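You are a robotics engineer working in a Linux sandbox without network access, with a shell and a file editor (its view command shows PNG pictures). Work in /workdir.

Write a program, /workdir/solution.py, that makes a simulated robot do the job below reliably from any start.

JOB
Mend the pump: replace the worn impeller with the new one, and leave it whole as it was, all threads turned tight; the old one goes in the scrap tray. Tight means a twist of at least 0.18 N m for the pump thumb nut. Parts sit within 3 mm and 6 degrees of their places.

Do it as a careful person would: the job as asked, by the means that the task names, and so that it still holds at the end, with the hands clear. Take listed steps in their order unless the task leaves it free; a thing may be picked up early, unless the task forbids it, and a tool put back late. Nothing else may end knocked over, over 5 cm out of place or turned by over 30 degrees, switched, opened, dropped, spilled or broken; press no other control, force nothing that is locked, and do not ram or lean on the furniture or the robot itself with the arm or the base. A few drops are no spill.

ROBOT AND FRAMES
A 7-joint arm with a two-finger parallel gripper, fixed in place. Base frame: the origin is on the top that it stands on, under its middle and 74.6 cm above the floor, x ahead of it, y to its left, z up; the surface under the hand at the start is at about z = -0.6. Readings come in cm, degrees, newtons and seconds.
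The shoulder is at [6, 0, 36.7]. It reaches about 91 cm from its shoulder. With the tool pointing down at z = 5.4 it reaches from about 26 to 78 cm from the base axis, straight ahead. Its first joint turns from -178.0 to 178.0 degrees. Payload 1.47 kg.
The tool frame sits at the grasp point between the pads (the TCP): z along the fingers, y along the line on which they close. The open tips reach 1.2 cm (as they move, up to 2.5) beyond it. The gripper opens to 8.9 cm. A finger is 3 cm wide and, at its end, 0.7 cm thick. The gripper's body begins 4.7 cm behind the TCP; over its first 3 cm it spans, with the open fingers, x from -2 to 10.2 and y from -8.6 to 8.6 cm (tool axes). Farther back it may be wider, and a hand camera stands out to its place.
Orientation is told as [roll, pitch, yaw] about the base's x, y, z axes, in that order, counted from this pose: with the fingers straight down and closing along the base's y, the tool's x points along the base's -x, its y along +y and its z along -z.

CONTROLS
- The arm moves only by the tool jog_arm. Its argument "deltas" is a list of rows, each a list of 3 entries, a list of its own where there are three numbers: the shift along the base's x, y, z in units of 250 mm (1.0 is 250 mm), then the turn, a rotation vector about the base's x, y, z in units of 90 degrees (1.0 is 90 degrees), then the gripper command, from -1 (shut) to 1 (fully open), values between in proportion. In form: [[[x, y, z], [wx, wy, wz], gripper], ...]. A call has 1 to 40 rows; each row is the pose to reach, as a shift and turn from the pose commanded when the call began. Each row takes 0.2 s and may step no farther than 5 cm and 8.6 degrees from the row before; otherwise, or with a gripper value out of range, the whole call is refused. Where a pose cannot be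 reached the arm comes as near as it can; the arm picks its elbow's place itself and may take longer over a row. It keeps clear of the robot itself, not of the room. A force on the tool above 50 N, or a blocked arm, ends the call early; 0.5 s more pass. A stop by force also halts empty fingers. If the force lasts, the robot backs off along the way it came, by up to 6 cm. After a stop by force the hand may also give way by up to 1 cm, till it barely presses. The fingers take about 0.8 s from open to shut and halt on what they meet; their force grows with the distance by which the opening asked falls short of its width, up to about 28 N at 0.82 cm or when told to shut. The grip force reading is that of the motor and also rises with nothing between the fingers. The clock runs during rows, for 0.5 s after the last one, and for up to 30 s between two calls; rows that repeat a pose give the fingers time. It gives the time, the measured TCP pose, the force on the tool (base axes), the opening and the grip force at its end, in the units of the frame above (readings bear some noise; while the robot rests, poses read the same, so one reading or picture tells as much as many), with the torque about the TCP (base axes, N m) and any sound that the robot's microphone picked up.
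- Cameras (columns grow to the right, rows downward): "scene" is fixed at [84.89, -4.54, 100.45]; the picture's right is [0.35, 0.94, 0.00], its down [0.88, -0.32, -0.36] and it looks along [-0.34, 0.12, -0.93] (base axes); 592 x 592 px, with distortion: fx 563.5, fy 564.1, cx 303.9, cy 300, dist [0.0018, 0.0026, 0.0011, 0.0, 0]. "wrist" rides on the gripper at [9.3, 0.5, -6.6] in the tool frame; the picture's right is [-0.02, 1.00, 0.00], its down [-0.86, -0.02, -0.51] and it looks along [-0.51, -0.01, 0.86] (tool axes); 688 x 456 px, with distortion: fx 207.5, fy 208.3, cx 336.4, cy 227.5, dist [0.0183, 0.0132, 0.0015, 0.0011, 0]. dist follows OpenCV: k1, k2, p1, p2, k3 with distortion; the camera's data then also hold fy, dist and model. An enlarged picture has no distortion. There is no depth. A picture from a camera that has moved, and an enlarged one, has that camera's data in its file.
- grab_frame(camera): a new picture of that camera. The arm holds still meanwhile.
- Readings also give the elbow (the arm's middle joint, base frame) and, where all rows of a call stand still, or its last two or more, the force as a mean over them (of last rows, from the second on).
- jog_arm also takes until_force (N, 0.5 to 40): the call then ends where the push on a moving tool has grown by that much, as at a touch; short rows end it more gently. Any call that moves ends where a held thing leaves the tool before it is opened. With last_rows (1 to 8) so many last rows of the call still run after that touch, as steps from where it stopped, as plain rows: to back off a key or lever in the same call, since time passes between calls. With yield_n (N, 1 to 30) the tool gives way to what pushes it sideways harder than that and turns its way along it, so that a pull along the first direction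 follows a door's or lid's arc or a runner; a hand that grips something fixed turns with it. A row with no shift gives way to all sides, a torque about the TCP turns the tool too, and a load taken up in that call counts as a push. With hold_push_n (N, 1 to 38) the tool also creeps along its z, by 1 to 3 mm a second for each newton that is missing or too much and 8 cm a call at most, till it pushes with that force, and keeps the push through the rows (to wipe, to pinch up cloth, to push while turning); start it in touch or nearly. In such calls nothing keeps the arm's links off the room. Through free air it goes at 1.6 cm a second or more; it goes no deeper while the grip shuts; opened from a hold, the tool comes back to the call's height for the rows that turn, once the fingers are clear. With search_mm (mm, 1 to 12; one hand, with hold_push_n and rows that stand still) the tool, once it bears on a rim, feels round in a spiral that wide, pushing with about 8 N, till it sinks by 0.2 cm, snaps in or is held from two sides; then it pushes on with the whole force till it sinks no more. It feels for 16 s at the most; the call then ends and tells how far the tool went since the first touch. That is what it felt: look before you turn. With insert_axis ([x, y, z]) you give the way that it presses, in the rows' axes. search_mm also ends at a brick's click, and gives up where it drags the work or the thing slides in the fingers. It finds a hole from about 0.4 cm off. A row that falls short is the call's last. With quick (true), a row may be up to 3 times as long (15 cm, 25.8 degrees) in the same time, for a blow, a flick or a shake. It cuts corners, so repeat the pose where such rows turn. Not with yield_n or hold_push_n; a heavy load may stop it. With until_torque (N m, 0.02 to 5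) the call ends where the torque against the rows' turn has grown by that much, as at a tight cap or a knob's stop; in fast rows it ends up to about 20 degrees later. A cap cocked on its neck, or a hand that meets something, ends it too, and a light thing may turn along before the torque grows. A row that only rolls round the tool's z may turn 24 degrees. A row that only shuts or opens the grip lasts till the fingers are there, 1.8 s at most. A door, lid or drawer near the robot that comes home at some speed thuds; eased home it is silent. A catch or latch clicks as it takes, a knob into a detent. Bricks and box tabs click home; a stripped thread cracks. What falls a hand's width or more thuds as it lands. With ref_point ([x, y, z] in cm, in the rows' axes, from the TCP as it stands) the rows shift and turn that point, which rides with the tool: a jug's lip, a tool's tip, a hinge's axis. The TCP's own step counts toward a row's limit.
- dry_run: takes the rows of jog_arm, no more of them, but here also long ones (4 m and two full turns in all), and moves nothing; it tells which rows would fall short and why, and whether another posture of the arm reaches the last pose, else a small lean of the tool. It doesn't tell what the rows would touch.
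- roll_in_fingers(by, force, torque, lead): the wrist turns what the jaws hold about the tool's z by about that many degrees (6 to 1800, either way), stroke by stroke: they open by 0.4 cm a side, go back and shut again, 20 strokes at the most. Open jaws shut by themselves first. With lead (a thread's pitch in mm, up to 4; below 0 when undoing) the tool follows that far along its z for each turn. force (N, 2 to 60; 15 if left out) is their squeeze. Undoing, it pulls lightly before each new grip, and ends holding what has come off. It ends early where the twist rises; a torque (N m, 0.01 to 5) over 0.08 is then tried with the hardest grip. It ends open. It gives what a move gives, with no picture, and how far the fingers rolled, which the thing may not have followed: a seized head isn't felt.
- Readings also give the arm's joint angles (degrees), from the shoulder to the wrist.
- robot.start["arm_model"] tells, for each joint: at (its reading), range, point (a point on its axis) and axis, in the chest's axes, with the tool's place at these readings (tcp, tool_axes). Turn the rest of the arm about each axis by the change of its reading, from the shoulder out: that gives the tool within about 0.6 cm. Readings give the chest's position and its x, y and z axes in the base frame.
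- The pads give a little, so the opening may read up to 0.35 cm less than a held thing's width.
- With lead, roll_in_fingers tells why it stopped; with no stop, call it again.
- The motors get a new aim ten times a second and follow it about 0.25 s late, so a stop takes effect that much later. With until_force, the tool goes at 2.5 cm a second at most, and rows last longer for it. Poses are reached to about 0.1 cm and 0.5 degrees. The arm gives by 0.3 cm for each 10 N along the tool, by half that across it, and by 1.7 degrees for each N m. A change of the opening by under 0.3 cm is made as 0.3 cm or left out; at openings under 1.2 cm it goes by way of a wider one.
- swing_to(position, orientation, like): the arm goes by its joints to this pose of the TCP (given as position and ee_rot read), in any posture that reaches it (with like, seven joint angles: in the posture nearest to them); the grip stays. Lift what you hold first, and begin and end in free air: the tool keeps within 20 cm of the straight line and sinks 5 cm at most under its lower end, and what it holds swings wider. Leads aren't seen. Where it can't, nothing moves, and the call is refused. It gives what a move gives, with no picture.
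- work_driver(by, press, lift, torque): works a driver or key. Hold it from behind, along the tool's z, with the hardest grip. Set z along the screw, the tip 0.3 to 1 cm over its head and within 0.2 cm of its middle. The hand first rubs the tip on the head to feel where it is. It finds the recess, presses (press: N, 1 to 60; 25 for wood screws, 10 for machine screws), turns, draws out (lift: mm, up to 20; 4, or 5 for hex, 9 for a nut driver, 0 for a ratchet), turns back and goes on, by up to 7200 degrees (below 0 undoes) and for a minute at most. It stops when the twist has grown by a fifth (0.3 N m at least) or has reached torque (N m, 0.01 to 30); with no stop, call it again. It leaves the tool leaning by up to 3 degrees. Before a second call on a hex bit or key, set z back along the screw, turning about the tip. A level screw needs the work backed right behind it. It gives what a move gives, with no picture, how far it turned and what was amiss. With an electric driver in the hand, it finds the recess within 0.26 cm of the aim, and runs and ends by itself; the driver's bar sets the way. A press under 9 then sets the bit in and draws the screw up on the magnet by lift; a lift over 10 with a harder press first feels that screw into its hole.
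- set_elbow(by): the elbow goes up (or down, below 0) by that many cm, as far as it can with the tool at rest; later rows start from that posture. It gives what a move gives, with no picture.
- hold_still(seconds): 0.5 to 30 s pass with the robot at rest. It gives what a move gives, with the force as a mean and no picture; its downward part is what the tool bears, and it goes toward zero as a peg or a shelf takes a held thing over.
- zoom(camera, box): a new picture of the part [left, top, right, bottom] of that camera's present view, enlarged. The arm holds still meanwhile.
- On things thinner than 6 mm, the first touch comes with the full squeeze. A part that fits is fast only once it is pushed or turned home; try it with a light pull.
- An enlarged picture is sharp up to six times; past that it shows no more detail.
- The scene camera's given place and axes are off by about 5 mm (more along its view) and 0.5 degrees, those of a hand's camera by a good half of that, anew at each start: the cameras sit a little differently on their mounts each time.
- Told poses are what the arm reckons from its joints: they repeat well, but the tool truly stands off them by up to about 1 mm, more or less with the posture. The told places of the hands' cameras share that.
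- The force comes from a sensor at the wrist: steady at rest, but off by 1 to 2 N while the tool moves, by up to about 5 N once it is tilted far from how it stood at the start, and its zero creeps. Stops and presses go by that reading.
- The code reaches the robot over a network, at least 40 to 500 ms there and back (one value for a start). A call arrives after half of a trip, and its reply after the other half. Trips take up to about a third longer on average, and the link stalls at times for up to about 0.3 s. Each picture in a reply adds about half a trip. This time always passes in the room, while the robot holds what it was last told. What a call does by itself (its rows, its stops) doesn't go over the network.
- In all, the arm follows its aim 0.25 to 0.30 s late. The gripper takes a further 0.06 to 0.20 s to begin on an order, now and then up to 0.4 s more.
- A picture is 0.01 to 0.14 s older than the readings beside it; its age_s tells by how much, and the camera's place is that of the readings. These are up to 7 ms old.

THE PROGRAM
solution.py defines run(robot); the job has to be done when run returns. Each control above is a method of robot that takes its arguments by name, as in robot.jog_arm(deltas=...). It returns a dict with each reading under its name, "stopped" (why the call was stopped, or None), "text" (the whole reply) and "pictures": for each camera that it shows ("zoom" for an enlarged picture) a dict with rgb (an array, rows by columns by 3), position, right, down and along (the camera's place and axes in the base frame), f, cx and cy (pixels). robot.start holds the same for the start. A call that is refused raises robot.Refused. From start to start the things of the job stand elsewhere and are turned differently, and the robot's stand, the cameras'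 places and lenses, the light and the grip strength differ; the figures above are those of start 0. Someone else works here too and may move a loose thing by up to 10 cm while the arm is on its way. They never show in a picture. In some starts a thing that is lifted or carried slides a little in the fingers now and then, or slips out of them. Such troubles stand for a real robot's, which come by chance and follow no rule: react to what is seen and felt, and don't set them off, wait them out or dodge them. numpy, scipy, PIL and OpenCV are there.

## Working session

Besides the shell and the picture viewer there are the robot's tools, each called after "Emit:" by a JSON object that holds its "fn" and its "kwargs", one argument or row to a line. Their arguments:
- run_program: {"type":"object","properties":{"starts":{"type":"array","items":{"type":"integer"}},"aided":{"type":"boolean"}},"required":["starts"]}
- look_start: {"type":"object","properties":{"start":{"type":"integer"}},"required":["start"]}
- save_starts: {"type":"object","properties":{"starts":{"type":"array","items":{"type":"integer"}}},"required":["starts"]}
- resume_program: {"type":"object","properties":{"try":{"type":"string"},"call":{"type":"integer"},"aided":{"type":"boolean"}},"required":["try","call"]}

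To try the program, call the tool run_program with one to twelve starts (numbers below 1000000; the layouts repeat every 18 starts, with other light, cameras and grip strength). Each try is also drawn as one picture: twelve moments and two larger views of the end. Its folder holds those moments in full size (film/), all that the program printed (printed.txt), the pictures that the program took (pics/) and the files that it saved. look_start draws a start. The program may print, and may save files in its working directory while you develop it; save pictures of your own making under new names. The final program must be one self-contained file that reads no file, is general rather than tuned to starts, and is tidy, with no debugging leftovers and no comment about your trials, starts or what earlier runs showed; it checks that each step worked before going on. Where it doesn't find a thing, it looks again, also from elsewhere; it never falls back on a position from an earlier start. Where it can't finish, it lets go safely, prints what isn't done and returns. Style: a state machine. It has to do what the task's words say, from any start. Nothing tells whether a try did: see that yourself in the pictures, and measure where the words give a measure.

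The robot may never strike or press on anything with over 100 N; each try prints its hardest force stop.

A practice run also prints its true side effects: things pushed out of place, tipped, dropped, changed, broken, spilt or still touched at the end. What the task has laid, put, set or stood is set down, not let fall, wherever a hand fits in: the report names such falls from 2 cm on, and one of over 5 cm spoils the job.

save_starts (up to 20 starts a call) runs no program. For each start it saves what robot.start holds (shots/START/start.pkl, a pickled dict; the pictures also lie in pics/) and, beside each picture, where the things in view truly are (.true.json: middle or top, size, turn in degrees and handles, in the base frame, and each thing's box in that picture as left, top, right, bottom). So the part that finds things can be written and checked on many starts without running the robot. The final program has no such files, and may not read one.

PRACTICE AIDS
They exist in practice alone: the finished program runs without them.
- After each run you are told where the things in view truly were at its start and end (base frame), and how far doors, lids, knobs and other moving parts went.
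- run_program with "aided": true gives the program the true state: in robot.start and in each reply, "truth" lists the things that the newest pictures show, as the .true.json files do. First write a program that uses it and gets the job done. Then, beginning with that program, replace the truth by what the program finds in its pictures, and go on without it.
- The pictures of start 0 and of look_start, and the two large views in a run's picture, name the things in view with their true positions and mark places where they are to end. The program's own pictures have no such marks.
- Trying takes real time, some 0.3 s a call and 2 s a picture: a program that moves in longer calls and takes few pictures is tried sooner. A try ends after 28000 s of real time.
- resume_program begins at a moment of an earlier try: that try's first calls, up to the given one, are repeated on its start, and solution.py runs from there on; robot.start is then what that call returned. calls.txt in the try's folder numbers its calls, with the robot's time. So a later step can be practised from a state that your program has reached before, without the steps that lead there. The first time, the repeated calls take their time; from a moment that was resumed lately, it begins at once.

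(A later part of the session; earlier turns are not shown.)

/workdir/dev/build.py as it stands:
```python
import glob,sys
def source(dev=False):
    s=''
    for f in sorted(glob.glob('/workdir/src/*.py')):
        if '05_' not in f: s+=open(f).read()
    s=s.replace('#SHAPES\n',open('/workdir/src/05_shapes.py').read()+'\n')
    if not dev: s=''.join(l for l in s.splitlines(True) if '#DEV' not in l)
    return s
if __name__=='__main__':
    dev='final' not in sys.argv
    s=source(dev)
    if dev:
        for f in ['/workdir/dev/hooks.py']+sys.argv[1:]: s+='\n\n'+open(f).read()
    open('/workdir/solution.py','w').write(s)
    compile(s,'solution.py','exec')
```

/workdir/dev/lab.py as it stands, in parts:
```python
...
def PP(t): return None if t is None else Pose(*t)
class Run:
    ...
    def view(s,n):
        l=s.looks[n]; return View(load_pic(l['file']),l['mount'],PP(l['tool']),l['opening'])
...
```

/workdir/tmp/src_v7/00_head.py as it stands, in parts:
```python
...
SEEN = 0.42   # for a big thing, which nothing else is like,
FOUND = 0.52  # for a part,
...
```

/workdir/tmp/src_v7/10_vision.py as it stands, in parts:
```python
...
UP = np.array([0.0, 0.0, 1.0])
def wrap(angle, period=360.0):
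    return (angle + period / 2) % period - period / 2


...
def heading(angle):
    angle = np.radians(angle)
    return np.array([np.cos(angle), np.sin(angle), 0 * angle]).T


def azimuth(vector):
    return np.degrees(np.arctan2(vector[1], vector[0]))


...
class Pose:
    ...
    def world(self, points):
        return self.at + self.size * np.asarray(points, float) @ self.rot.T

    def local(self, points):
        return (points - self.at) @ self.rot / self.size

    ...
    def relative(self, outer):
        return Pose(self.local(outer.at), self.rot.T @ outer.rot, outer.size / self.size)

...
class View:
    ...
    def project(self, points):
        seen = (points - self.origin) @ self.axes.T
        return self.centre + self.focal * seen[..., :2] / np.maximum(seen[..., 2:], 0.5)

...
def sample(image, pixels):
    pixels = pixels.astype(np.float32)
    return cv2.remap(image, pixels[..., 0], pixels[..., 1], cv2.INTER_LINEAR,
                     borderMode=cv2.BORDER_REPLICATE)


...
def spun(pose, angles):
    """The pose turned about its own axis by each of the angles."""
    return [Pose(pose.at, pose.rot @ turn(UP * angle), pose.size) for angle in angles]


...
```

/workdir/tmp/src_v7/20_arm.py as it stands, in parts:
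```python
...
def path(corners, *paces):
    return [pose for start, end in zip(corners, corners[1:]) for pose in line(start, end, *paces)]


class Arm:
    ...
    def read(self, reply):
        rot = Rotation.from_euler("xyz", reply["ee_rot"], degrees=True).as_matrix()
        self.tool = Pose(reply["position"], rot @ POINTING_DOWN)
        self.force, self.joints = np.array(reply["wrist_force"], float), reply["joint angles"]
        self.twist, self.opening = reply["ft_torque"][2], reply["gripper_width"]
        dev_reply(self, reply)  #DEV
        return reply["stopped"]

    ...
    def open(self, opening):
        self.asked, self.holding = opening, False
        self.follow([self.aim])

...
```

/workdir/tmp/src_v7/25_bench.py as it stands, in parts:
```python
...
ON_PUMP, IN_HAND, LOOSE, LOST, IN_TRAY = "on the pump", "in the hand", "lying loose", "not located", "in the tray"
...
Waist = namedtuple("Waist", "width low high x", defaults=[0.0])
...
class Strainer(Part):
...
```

View /workdir/tmp/a.png

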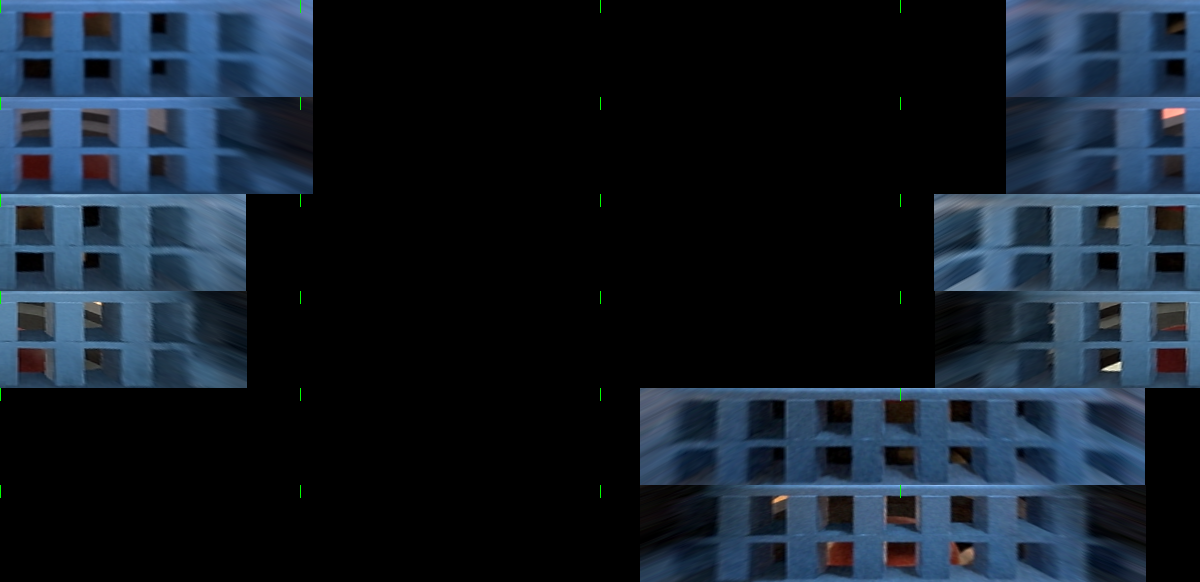

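```bash
cd /workdir && python3 - <<'E'
import sys; sys.path.insert(0,'dev'); from ed import F
f=F('25')
f.rep('''    def usual_grasps(self):
''','''    def trued(self, view, pose):
        """The pose, with the spin put right where the outline does not show it."""
        return pose

    def usual_grasps(self):
''')
f.rep('''Waist(7.6, 0.0, 0.29)], 1.1, (120,), 50
''','''Waist(7.6, 0.0, 0.29)], 1.1, (120,), 50
    bars = 18

    def trued(self, view, pose):
        angles = azimuth(pose.local(view.origin)) + np.arange(-50, 51)
        cage = self.width / 2 * heading(angles) + np.arange(1.0, 2.8, 0.05)[:, None, None] * UP
        blue = sample(view.rgb, view.project(pose.world(cage)))[..., 2].mean(axis=0)
        return spun(pose, [azimuth(blue * np.hanning(len(angles)) @ heading(self.bars * angles)) / self.bars])[0]
''')
f=F('30')
f.rep('''            self.hold = tool.relative(free if askew else straight)
''','''            self.hold = tool.relative(free if askew else part.trued(views[0], straight))
''')
f.rep('''        if pose.score < FOUND:
            part.pose, part.place = seat, LOST''','''        if pose.score < SEEN:
            part.pose, part.place = seat, LOST''')
E
cat > tmp/t.py <<'E'
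exec(open('/workdir/dev/lab.py').read())
true={55:6,56:1,60:0,66:3,69:1,72:-5,77:-1,79:-1,80:1,85:-5,89:-1,100:0,75:1,76:-1,81:-1,83:1,86:0,88:0,107:1,110:0,114:1,120:0,73:None,91:None}
s=Strainer()
for k,t in true.items():
    r=Run(glob.glob('/workdir/runs/02[67]_start%d'%k)[0].split('/')[-1]); o=[]
    for f in r.fits:
        if f['tag'] in('strainer seated','strainer held'):
            p=PP(f['pose']); o.append('%.1f'%wrap(s.trued(r.view(f['n']),p).yaw-p.yaw))
    print(k,*o,'true',t,end=' | ')
E
python3 tmp/t.py
```

```text
55 -0.3 3.0 5.5 5.8 true 6 | 56 0.2 -0.0 0.3 0.3 true 1 | 60 0.2 0.1 -0.3 0.1 true 0 | 66 0.1 2.8 2.3 2.2 true 3 | 69 0.1 0.3 0.2 0.1 true 1 | 72 0.1 -4.7 -4.5 -4.9 true -5 | 77 0.3 -0.1 0.2 0.3 true -1 | 79 0.2 -0.2 -0.0 0.4 true -1 | 80 0.2 -0.1 0.1 -0.1 true 1 | 85 -0.1 -4.5 -4.3 -4.0 true -5 | 89 0.1 0.0 -0.1 0.0 true -1 | 100 -0.1 -0.2 0.0 -0.3 true 0 | 75 0.3 0.7 0.6 0.6 true 1 | 76 0.1 0.2 -0.2 -0.0 true -1 | 81 0.1 0.0 0.2 -0.2 true -1 | 83 0.2 0.2 0.7 -0.2 true 1 | 86 -0.0 -0.4 0.0 0.0 true 0 | 88 0.2 -0.3 0.1 -0.3 true 0 | 107 0.3 -0.4 0.1 0.3 true 1 | 110 0.4 -0.2 -0.1 -0.4 true 0 | 114 0.2 0.0 0.3 0.5 true 1 | 120 -0.2 -0.1 -0.1 0.4 true 0 | 73 0.1 -0.3 0.0 -0.0 true None | 91 0.0 -0.2 -0.1 0.3 true None | 
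```

```bash
cd /workdir && python3 - <<'E'
import sys; sys.path.insert(0,'dev'); from ed import F
f=F('30')
f.rep("range(0, 360, part.symmetry or 15))","range(0, 360, part.symmetry or 360 // Strainer.bars))")
E
python3 dev/build.py final && cp -r src tmp/src_v8 && awk 'length>120{print "long "NR}' solution.py; grep -n -i -E "dev|log\(|debug|trial|TODO|open\(['\"]|pickle|truth" solution.py; python3 - <<'E'
import ast,collections,re
src=open('/workdir/solution.py').read(); t=ast.parse(src)
loads=collections.Counter(n.id for n in ast.walk(t) if isinstance(n,ast.Name) and isinstance(n.ctx,ast.Load))+collections.Counter(n.attr for n in ast.walk(t) if isinstance(n,ast.Attribute) and isinstance(n.ctx,ast.Load))
for n in ast.walk(t):
    if isinstance(n,(ast.FunctionDef,ast.ClassDef)) and not loads[n.name] and not n.name.startswith('__'): print('unused def',n.name)
    if isinstance(n,ast.Attribute) and isinstance(n.ctx,ast.Store) and not loads[n.attr]: print('unused attr',n.attr)
    if isinstance(n,ast.Name) and isinstance(n.ctx,ast.Store) and not loads[n.id] and n.id!='_': print('unused name',n.id)
    if isinstance(n,ast.alias) and not loads[n.asname or n.name]: print('unused import',n.name)
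    if isinstance(n,ast.FunctionDef):
        L={x.id for x in ast.walk(n) if isinstance(x,ast.Name) and isinstance(x.ctx,ast.Load)}
        for x in ast.walk(n):
            if isinstance(x,ast.Name) and isinstance(x.ctx,ast.Store) and x.id not in L and x.id!='_': print('unused local',n.name,x.id)
            if isinstance(x,ast.arg) and x.arg not in L and x.arg!='self': print('unused arg',n.name,x.arg)
print(len(src.splitlines()),'lines')
E
```

```text
281:        self.tone = cv2.GaussianBlur(np.log(self.rgb + 25), (0, 0), 0.8)
546:        tone = cv2.GaussianBlur(np.log(plan.astype(np.float32) + 12), (0, 0), 1.0)
unused arg contours eye
unused arg trued view
1744 lines
```

Emit:
{"fn": "run_program", "kwargs": {
  "starts": [1008,1009,1011,1013,1015,1016,1018,1020,1021,1023,1024,1025]
}}

```text
start 1008: the program ran to its end; ended at 1156 s after 493 calls; force stops 0; side effects: none; picture: runs/028_start1008/film.png
truly, at the start (base frame, cm): drain pump middle [45.0, 10.6, 4.6], turned -68.0 degrees; new impeller middle [31.9, 21.7, 1.0], turned -60.0 degrees; lint strainer middle [44.3, 10.3, 9.7], turned -68.0 degrees; pump cover middle [44.3, 10.3, 11.7], turned -68.0 degrees; pump thumb nut middle [41.7, 16.6, 10.1], turned -13.0 degrees; pump thumb nut middle [46.9, 4.1, 10.1], turned 61.0 degrees; drainer scrap top [75.7, 10.9, -0.2], turned 22.0 degrees
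truly, at the end (base frame, cm): drain pump middle [44.8, 10.6, 4.6], turned -67.0 degrees; lint strainer middle [44.2, 10.3, 9.7], turned -68.0 degrees; pump cover middle [44.2, 10.2, 11.7], turned -67.0 degrees; pump thumb nut middle [41.5, 16.6, 10.0], turned -3.0 degrees; pump thumb nut middle [46.7, 4.0, 10.0], turned 60.0 degrees; worn impeller middle [74.9, 10.8, 0.9], turned -59.0 degrees; drainer scrap top [75.7, 10.9, -0.2], turned 22.0 degrees; spare part board middle [29.0, 15.9, -0.2], turned -4.0 degrees
The pump is mended and the worn impeller lies in the scrap tray.

start 1009: the program ran to its end; ended at 1052 s after 562 calls; force stops 0; side effects: none; picture: runs/028_start1009/film.png
truly, at the start (base frame, cm): 
truly, at the end (base frame, cm): 
The pump is mended and the worn impeller lies in the scrap tray.

start 1011: the program ran to its end; ended at 1160 s after 537 calls; force stops 0; side effects: none; picture: runs/028_start1011/film.png
truly, at the start (base frame, cm): drain pump middle [51.5, 30.2, 4.3], turned 130.0 degrees; new impeller middle [73.4, 21.2, 1.0], turned -105.0 degrees; lint strainer middle [52.1, 30.7, 9.2], turned 130.0 degrees; pump cover middle [52.1, 30.7, 11.1], turned 130.0 degrees; pump thumb nut middle [56.3, 25.7, 9.6], turned -130.0 degrees; pump thumb nut middle [47.8, 35.7, 9.5], turned 1.0 degrees; drainer scrap top [31.3, 31.2, -0.4], turned 152.0 degrees; pump leaflet middle [52.7, -8.8, 12.5], turned 174.0 degrees; scrap tray middle [31.3, 31.2, 0.7], turned 152.0 degrees
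truly, at the end (base frame, cm): drain pump middle [51.4, 30.1, 4.3], turned 130.0 degrees; lint strainer middle [52.0, 30.6, 9.2], turned 130.0 degrees; pump cover middle [52.0, 30.6, 11.1], turned 131.0 degrees; pump thumb nut middle [56.2, 25.6, 9.4], turned 6.0 degrees; pump thumb nut middle [47.7, 35.6, 9.4], turned 125.0 degrees; worn impeller middle [31.3, 31.1, 0.7], turned 135.0 degrees; drainer scrap top [31.3, 31.2, -0.4], turned 152.0 degrees; scrap tray middle [31.3, 31.2, 0.7], turned 152.0 degrees; spare part board middle [72.5, 23.6, -0.4], turned 175.0 degrees; pump leaflet middle [52.7, -8.8, 12.5], turned 174.0 degrees
The pump is mended and the worn impeller lies in the scrap tray.

start 1013: the program ran to its end; ended at 1157 s after 525 calls; force stops 0; side effects: none; picture: runs/028_start1013/film.png
truly, at the start (base frame, cm): drain pump middle [41.9, 19.6, 4.7], turned -51.0 degrees; new impeller middle [18.9, 15.9, 1.4], turned -77.0 degrees; lint strainer middle [41.3, 19.1, 9.7], turned -51.0 degrees; pump cover middle [41.3, 19.1, 11.7], turned -51.0 degrees; pump thumb nut middle [37.1, 24.4, 10.1], turned -178.0 degrees; pump thumb nut middle [45.6, 13.9, 10.2], turned 145.0 degrees; drainer scrap top [65.2, 10.5, -0.1], turned -20.0 degrees; spare part board middle [18.1, 12.3, -0.1], turned -10.0 degrees; pump leaflet middle [43.6, 49.3, 12.8], turned -6.0 degrees
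truly, at the end (base frame, cm): drain pump middle [41.7, 19.5, 4.7], turned -51.0 degrees; lint strainer middle [41.2, 19.0, 9.7], turned -52.0 degrees; pump cover middle [41.2, 19.0, 11.7], turned -51.0 degrees; pump thumb nut middle [36.9, 24.2, 10.0], turned -26.0 degrees; pump thumb nut middle [45.4, 13.7, 10.0], turned 10.0 degrees; worn impeller middle [65.2, 10.5, 1.0], turned -59.0 degrees; drainer scrap top [65.2, 10.5, -0.1], turned -20.0 degrees; spare part board middle [18.1, 12.3, -0.1], turned -10.0 degrees; pump leaflet middle [43.6, 49.3, 12.8], turned -6.0 degrees; scrap tray middle [65.2, 10.5, 1.0], turned -20.0 degrees
Setback with the shaft cap in fetch: it is no longer where it was.
The pump is mended and the worn impeller lies in the scrap tray.

start 1015: the program ran to its end; ended at 938 s after 486 calls; force stops 0; side effects: none; picture: runs/028_start1015/film.png
truly, at the start (base frame, cm): drain pump middle [52.5, 13.7, 4.7], turned -12.0 degrees; new impeller middle [24.7, 14.8, 1.4], turned 117.0 degrees; lint strainer middle [52.4, 12.9, 9.7], turned -12.0 degrees; pump cover middle [52.4, 12.9, 11.7], turned -12.0 degrees; pump thumb nut middle [45.8, 14.3, 10.1], turned -5.0 degrees; pump thumb nut middle [58.9, 11.5, 10.1], turned 27.0 degrees; drainer scrap top [76.4, 20.9, 0.0], turned -3.0 degrees; spare part board middle [24.2, 16.1, 0.0], turned 35.0 degrees
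truly, at the end (base frame, cm): drain pump middle [52.3, 13.5, 4.7], turned -12.0 degrees; lint strainer middle [52.3, 12.7, 9.7], turned -12.0 degrees; pump cover middle [52.1, 12.7, 11.7], turned -11.0 degrees; pump thumb nut middle [45.6, 14.1, 10.0], turned -141.0 degrees; pump thumb nut middle [58.7, 11.4, 10.0], turned -26.0 degrees; worn impeller middle [75.6, 20.6, 1.0], turned -10.0 degrees; drainer scrap top [76.4, 20.9, 0.0], turned -3.0 degrees; spare part board middle [24.2, 16.1, 0.0], turned 35.0 degrees; scrap tray middle [76.4, 20.9, 1.1], turned -3.0 degrees
The pump is mended and the worn impeller lies in the scrap tray.

start 1016: the program ran to its end; ended at 1068 s after 526 calls; force stops 0; side effects: none; picture: runs/028_start1016/film.png
truly, at the start (base frame, cm): drain pump middle [45.2, -27.8, 5.2], turned -37.0 degrees; new impeller middle [27.2, -10.9, 1.7], turned -109.0 degrees; lint strainer middle [44.7, -28.4, 10.2], turned -37.0 degrees; pump cover middle [44.7, -28.4, 12.2], turned -37.0 degrees; pump thumb nut middle [39.3, -24.3, 10.7], turned 60.0 degrees; pump thumb nut middle [50.1, -32.5, 10.5], turned -37.0 degrees; drainer scrap top [55.8, -50.8, 0.3], turned -32.0 degrees; pump leaflet middle [67.1, -6.7, 13.2], turned -52.0 degrees; spare part board middle [22.6, -9.5, 0.3], turned -55.0 degrees
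truly, at the end (base frame, cm): drain pump middle [45.0, -27.8, 5.2], turned -37.0 degrees; lint strainer middle [44.7, -28.5, 10.2], turned -37.0 degrees; pump cover middle [44.6, -28.5, 12.2], turned -37.0 degrees; pump thumb nut middle [39.1, -24.2, 10.5], turned 51.0 degrees; pump thumb nut middle [50.0, -32.5, 10.5], turned 128.0 degrees; worn impeller middle [55.1, -50.2, 1.4], turned -45.0 degrees; drainer scrap top [55.8, -50.8, 0.3], turned -32.0 degrees; spare part board middle [22.6, -9.5, 0.3], turned -55.0 degrees; pump leaflet middle [67.1, -6.7, 13.2], turned -52.0 degrees; scrap tray middle [55.8, -50.8, 1.4], turned -32.0 degrees
The pump is mended and the worn impeller lies in the scrap tray.

start 1018: the program ran to its end; ended at 1183 s after 561 calls; force stops 0; side effects: none; picture: runs/028_start1018/film.png
truly, at the start (base frame, cm): drain pump middle [31.4, -32.0, 4.3], turned -64.0 degrees; new impeller middle [22.1, -8.1, 1.1], turned -121.0 degrees; lint strainer middle [30.7, -32.4, 9.1], turned -64.0 degrees; pump cover middle [30.7, -32.4, 11.1], turned -64.0 degrees; pump thumb nut middle [27.9, -26.5, 9.5], turned -26.0 degrees; pump thumb nut middle [33.6, -38.3, 9.5], turned 78.0 degrees; drainer scrap top [51.9, -48.5, -0.4], turned -25.0 degrees
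truly, at the end (base frame, cm): drain pump middle [31.3, -31.9, 4.3], turned -64.0 degrees; lint strainer middle [30.7, -32.3, 9.1], turned -64.0 degrees; pump cover middle [30.8, -32.3, 11.1], turned -64.0 degrees; pump thumb nut middle [27.8, -26.4, 9.4], turned -47.0 degrees; pump thumb nut middle [33.5, -38.2, 9.4], turned -27.0 degrees; worn impeller middle [52.1, -48.5, 0.7], turned -63.0 degrees; drainer scrap top [51.9, -48.5, -0.4], turned -25.0 degrees; spare part board middle [17.5, -9.2, -0.4], turned -58.0 degrees; scrap tray middle [51.9, -48.5, 0.7], turned -25.0 degrees
truly, parts that move: teal apple box lid turns from 90 (shut) to 0 (open) degrees: -0 at the start, -0 to -0 on the way, -0 at the end
Setback with the strainer in fetch: it is no longer where it was.
The pump is mended and the worn impeller lies in the scrap tray.

start 1020: the program ran to its end; ended at 1198 s after 552 calls; force stops 0; side effects: none; picture: runs/028_start1020/film.png
truly, at the start (base frame, cm): drain pump middle [44.8, 4.5, 4.4], turned 32.0 degrees; new impeller middle [20.4, 7.8, 1.0], turned -123.0 degrees; lint strainer middle [45.2, 3.8, 9.6], turned 32.0 degrees; pump cover middle [45.2, 3.8, 11.6], turned 32.0 degrees; pump thumb nut middle [39.3, 0.1, 9.9], turned 32.0 degrees; pump thumb nut middle [51.1, 7.4, 9.9], turned 32.0 degrees; drainer scrap top [69.5, 8.9, -0.5], turned -36.0 degrees
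truly, at the end (base frame, cm): drain pump middle [44.9, 4.3, 4.4], turned 32.0 degrees; lint strainer middle [45.4, 3.5, 9.6], turned 31.0 degrees; pump cover middle [45.3, 3.6, 11.6], turned 31.0 degrees; pump thumb nut middle [39.4, 0.0, 9.9], turned 113.0 degrees; pump thumb nut middle [51.2, 7.2, 9.9], turned -172.0 degrees; worn impeller middle [69.7, 8.9, 0.6], turned 41.0 degrees; drainer scrap top [69.5, 8.9, -0.5], turned -36.0 degrees; spare part board middle [20.9, 10.9, -0.5], turned -20.0 degrees; scrap tray middle [69.5, 8.9, 0.6], turned -36.0 degrees
The pump is mended and the worn impeller lies in the scrap tray.

start 1021: the program ran to its end; ended at 1084 s after 508 calls; force stops 0; side effects: none; picture: runs/028_start1021/film.png
truly, at the start (base frame, cm): drain pump middle [44.8, 29.2, 4.4], turned -27.0 degrees; new impeller middle [22.7, 20.5, 1.1], turned -44.0 degrees; pump cover middle [44.5, 28.5, 11.4], turned -27.0 degrees; pump thumb nut middle [38.5, 31.5, 9.8], turned -33.0 degrees; pump thumb nut middle [50.4, 25.5, 9.8], turned 30.0 degrees; drainer scrap top [70.0, 20.0, -0.3], turned 2.0 degrees; pump leaflet middle [42.0, 58.3, 12.6], turned -1.0 degrees; spare part board middle [22.2, 23.7, -0.3], turned 24.0 degrees; scrap tray middle [70.0, 20.0, 0.8], turned 2.0 degrees
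truly, at the end (base frame, cm): drain pump middle [44.8, 29.2, 4.4], turned -27.0 degrees; lint strainer middle [44.5, 28.6, 9.4], turned -27.0 degrees; pump cover middle [44.5, 28.6, 11.4], turned -27.0 degrees; pump thumb nut middle [38.5, 31.5, 9.7], turned -92.0 degrees; pump thumb nut middle [50.4, 25.5, 9.7], turned 128.0 degrees; worn impeller middle [70.1, 20.0, 0.8], turned -46.0 degrees; drainer scrap top [70.0, 20.0, -0.3], turned 2.0 degrees; spare part board middle [22.2, 23.7, -0.3], turned 24.0 degrees; pump leaflet middle [42.0, 58.3, 12.6], turned -1.0 degrees; scrap tray middle [70.0, 20.0, 0.8], turned 2.0 degrees
The pump is mended and the worn impeller lies in the scrap tray.

start 1023: the program ran to its end; ended at 1076 s after 542 calls; force stops 0; side effects: none; picture: runs/028_start1023/film.png
truly, at the start (base frame, cm): drain pump middle [51.0, 31.8, 5.1], turned 15.0 degrees; new impeller middle [28.4, 27.5, 1.6], turned 135.0 degrees; lint strainer middle [51.2, 31.0, 10.3], turned 15.0 degrees; pump cover middle [51.2, 31.0, 12.4], turned 15.0 degrees; pump thumb nut middle [44.5, 29.2, 10.8], turned 13.0 degrees; pump thumb nut middle [58.0, 32.7, 10.6], turned 15.0 degrees; drainer scrap top [73.8, 24.0, 0.1], turned -34.0 degrees; spare part board middle [28.7, 23.4, 0.1], turned 3.0 degrees
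truly, at the end (base frame, cm): drain pump middle [51.0, 31.6, 5.1], turned 15.0 degrees; lint strainer middle [51.4, 30.9, 10.3], turned 15.0 degrees; pump cover middle [51.4, 30.8, 12.4], turned 15.0 degrees; pump thumb nut middle [44.5, 29.0, 10.6], turned -141.0 degrees; pump thumb nut middle [58.0, 32.7, 10.6], turned 43.0 degrees; worn impeller middle [73.8, 23.9, 1.2], turned -5.0 degrees; drainer scrap top [73.8, 24.0, 0.1], turned -34.0 degrees; spare part board middle [28.7, 23.4, 0.1], turned 3.0 degrees; pump leaflet middle [49.0, 58.8, 13.0], turned 0.0 degrees; scrap tray middle [73.8, 24.0, 1.2], turned -34.0 degrees
The pump is mended and the worn impeller lies in the scrap tray.

start 1024: the program ran to its end; ended at 995 s after 473 calls; force stops 0; side effects: none; picture: runs/028_start1024/film.png
truly, at the start (base frame, cm): drain pump middle [41.9, 20.2, 4.1], turned 89.0 degrees; new impeller middle [25.4, 27.6, 0.9], turned -78.0 degrees; lint strainer middle [42.6, 20.2, 9.0], turned 89.0 degrees; pump cover middle [42.6, 20.2, 10.9], turned 89.0 degrees; pump thumb nut middle [42.5, 13.6, 9.4], turned 96.0 degrees; pump thumb nut middle [42.8, 26.7, 9.4], turned 6.0 degrees; drainer scrap top [60.7, 26.6, -0.5], turned -42.0 degrees; scrap tray middle [60.7, 26.6, 0.6], turned -42.0 degrees; spare part board middle [23.4, 23.1, -0.5], turned 18.0 degrees
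truly, at the end (base frame, cm): drain pump middle [41.8, 20.2, 4.1], turned 89.0 degrees; lint strainer middle [42.6, 20.3, 9.0], turned 89.0 degrees; pump cover middle [42.5, 20.3, 10.9], turned 88.0 degrees; pump thumb nut middle [42.4, 13.6, 9.3], turned -54.0 degrees; pump thumb nut middle [42.7, 26.7, 9.3], turned -41.0 degrees; worn impeller middle [60.7, 26.7, 0.5], turned 91.0 degrees; drainer scrap top [60.7, 26.6, -0.5], turned -42.0 degrees; spare part board middle [23.4, 23.1, -0.5], turned 18.0 degrees; scrap tray middle [60.7, 26.6, 0.6], turned -42.0 degrees
The pump is mended and the worn impeller lies in the scrap tray.

start 1025: the program ran to its end; ended at 988 s after 505 calls; force stops 0; side effects: none; picture: runs/028_start1025/film.png
truly, at the start (base frame, cm): drain pump middle [44.7, 18.1, 4.8], turned 38.0 degrees; new impeller middle [29.2, 11.4, 1.5], turned -22.0 degrees; lint strainer middle [45.2, 17.5, 9.7], turned 38.0 degrees; pump cover middle [45.2, 17.5, 11.7], turned 38.0 degrees; pump thumb nut middle [40.0, 13.4, 10.1], turned -172.0 degrees; pump thumb nut middle [50.4, 21.6, 10.1], turned 119.0 degrees; drainer scrap top [67.7, 18.1, 0.1], turned 14.0 degrees; scrap tray middle [67.7, 18.1, 1.2], turned 14.0 degrees; spare part board middle [25.5, 12.7, 0.1], turned 9.0 degrees; pump leaflet middle [49.3, 55.1, 13.0], turned -2.0 degrees
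truly, at the end (base frame, cm): drain pump middle [44.5, 18.0, 4.8], turned 38.0 degrees; lint strainer middle [45.0, 17.5, 9.7], turned 38.0 degrees; pump cover middle [45.0, 17.5, 11.7], turned 38.0 degrees; pump thumb nut middle [39.7, 13.4, 10.0], turned 177.0 degrees; pump thumb nut middle [50.2, 21.5, 10.0], turned -132.0 degrees; worn impeller middle [67.9, 18.1, 1.1], turned 32.0 degrees; drainer scrap top [67.7, 18.1, 0.1], turned 14.0 degrees; spare part board middle [25.5, 12.7, 0.1], turned 9.0 degrees; scrap tray middle [67.7, 18.1, 1.2], turned 14.0 degrees
Setback with the thumb nut in fetch: it is no longer where it was.
The pump is mended and the worn impeller lies in the scrap tray.
```

```bash
cd /workdir; ls runs/028_start1015; tail -22 runs/028_start1015/calls.txt | cut -c1-200; ls runs/028_start1015/film | tail -4
```

```text
calls.txt
film
film.png
pics
printed.txt
solution.py
465 899.1 s jog_arm
466 902.5 s jog_arm
467 904.1 s jog_arm
468 911.0 s jog_arm
469 912.0 s jog_arm
470 915.2 s jog_arm
471 916.4 s jog_arm
472 920.4 s jog_arm
473 921.4 s jog_arm
474 922.4 s jog_arm
475 923.5 s jog_arm
476 924.5 s jog_arm
477 925.7 s jog_arm
478 926.7 s jog_arm
479 926.9 s zoom
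480 927.1 s zoom
481 930.6 s jog_arm
482 930.6 s zoom
483 931.4 s zoom
484 934.0 s jog_arm
485 934.0 s zoom
486 938.4 s jog_arm
08_490s.png
09_685s.png
10_808s.png
11_938s.png
```

View /workdir/runs/028_start1009/film.png

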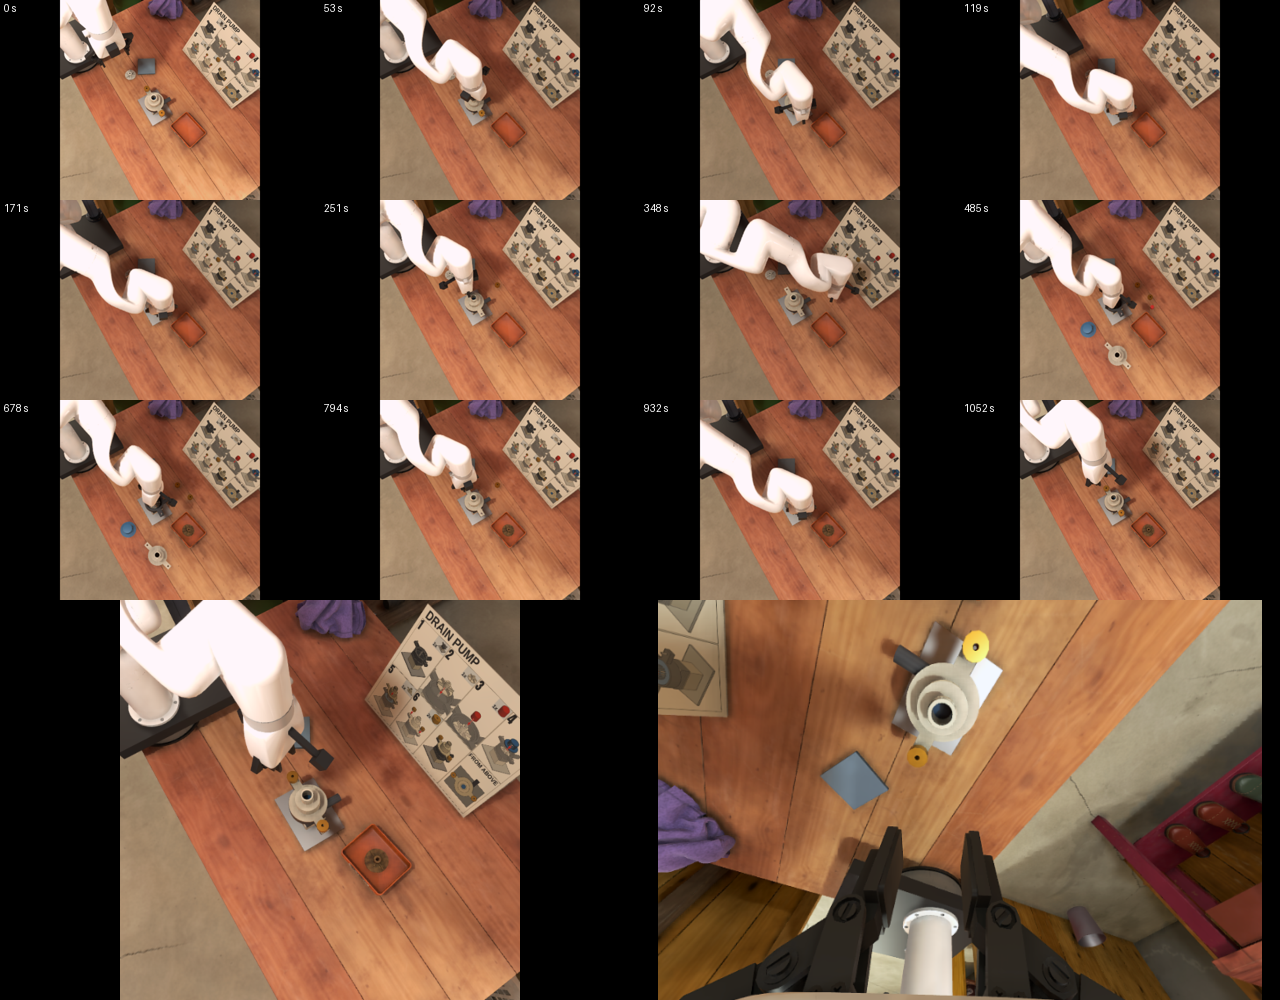

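```bash
cd /workdir && cp solution.py /tmp/sol_before.py && python3 dev/build.py final && cmp solution.py /tmp/sol_before.py && echo same && wc -l solution.py && grep -n "open(\|pickle\|truth\|imwrite\|np.save\|np.load" solution.py; sed -n 1,80p solution.py
```

```text
same
1744 solution.py
866:    def open(self, opening):
872:        self.open(0.0)
879:            self.open(self.opening + PLAY + 0.15)
1607:        arm.open(0.0)
"""Replaces the worn impeller of the drain pump.

Things are found by fitting their outlines to the edges in the pictures. The class Job is the
state machine. Lengths are in cm, angles in degrees, forces in N and torques in N m.
"""
import copy
import itertools
from collections import Counter, namedtuple
from contextlib import suppress
from types import SimpleNamespace

import cv2
import numpy as np
from numpy.lib.stride_tricks import sliding_window_view
from scipy.optimize import least_squares
from scipy.spatial.transform import Rotation

# The share of a thing's edges that the pictures have to show
HINT = 0.29   # to be worth a closer look,
SEEN = 0.42   # for a big thing, which nothing else is like,
FOUND = 0.52  # for a part,
SURE = 0.62   # and to leave no doubt about how it lies.
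PIXEL_MIDDLE = 0.5

# ---------------------------------------------------------------- geometry

UP = np.array([0.0, 0.0, 1.0])


def wrap(angle, period=360.0):
    return (angle + period / 2) % period - period / 2


def turn(vector):
    """Rotation matrix of a rotation vector in degrees."""
    return Rotation.from_rotvec(vector, degrees=True).as_matrix()


def heading(angle):
    angle = np.radians(angle)
    return np.array([np.cos(angle), np.sin(angle), 0 * angle]).T


def azimuth(vector):
    return np.degrees(np.arctan2(vector[1], vector[0]))


def at_height(point, z):
    return np.array([point[0], point[1], z], float)


def apart(a, b):
    """Distance as seen from above."""
    return np.linalg.norm(np.asarray(a)[..., :2] - np.asarray(b)[..., :2], axis=-1)


def unit(vectors):
    return vectors / np.maximum(np.linalg.norm(vectors, axis=-1, keepdims=True), 1e-9)


class Pose:
    """Place, turn and size of a thing; score is the share of its edges that were seen."""

    def __init__(self, at, rot=np.eye(3), size=1.0, score=0.0):
        self.at, self.rot, self.size, self.score = np.array(at, float), rot, size, score

    def world(self, points):
        return self.at + self.size * np.asarray(points, float) @ self.rot.T

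    def local(self, points):
        return (points - self.at) @ self.rot / self.size

    def carry(self, inner):
        """The pose of something that is given in this pose's frame."""
        return Pose(self.world(inner.at), self.rot @ inner.rot, self.size * inner.size)

    def relative(self, outer):
        return Pose(self.local(outer.at), self.rot.T @ outer.rot, outer.size / self.size)

    def shifted(self, shift):
```

```bash
cd /workdir && ls
```

```text
dev
pics
runs
shots
solution.py
src
start0
tmp
```

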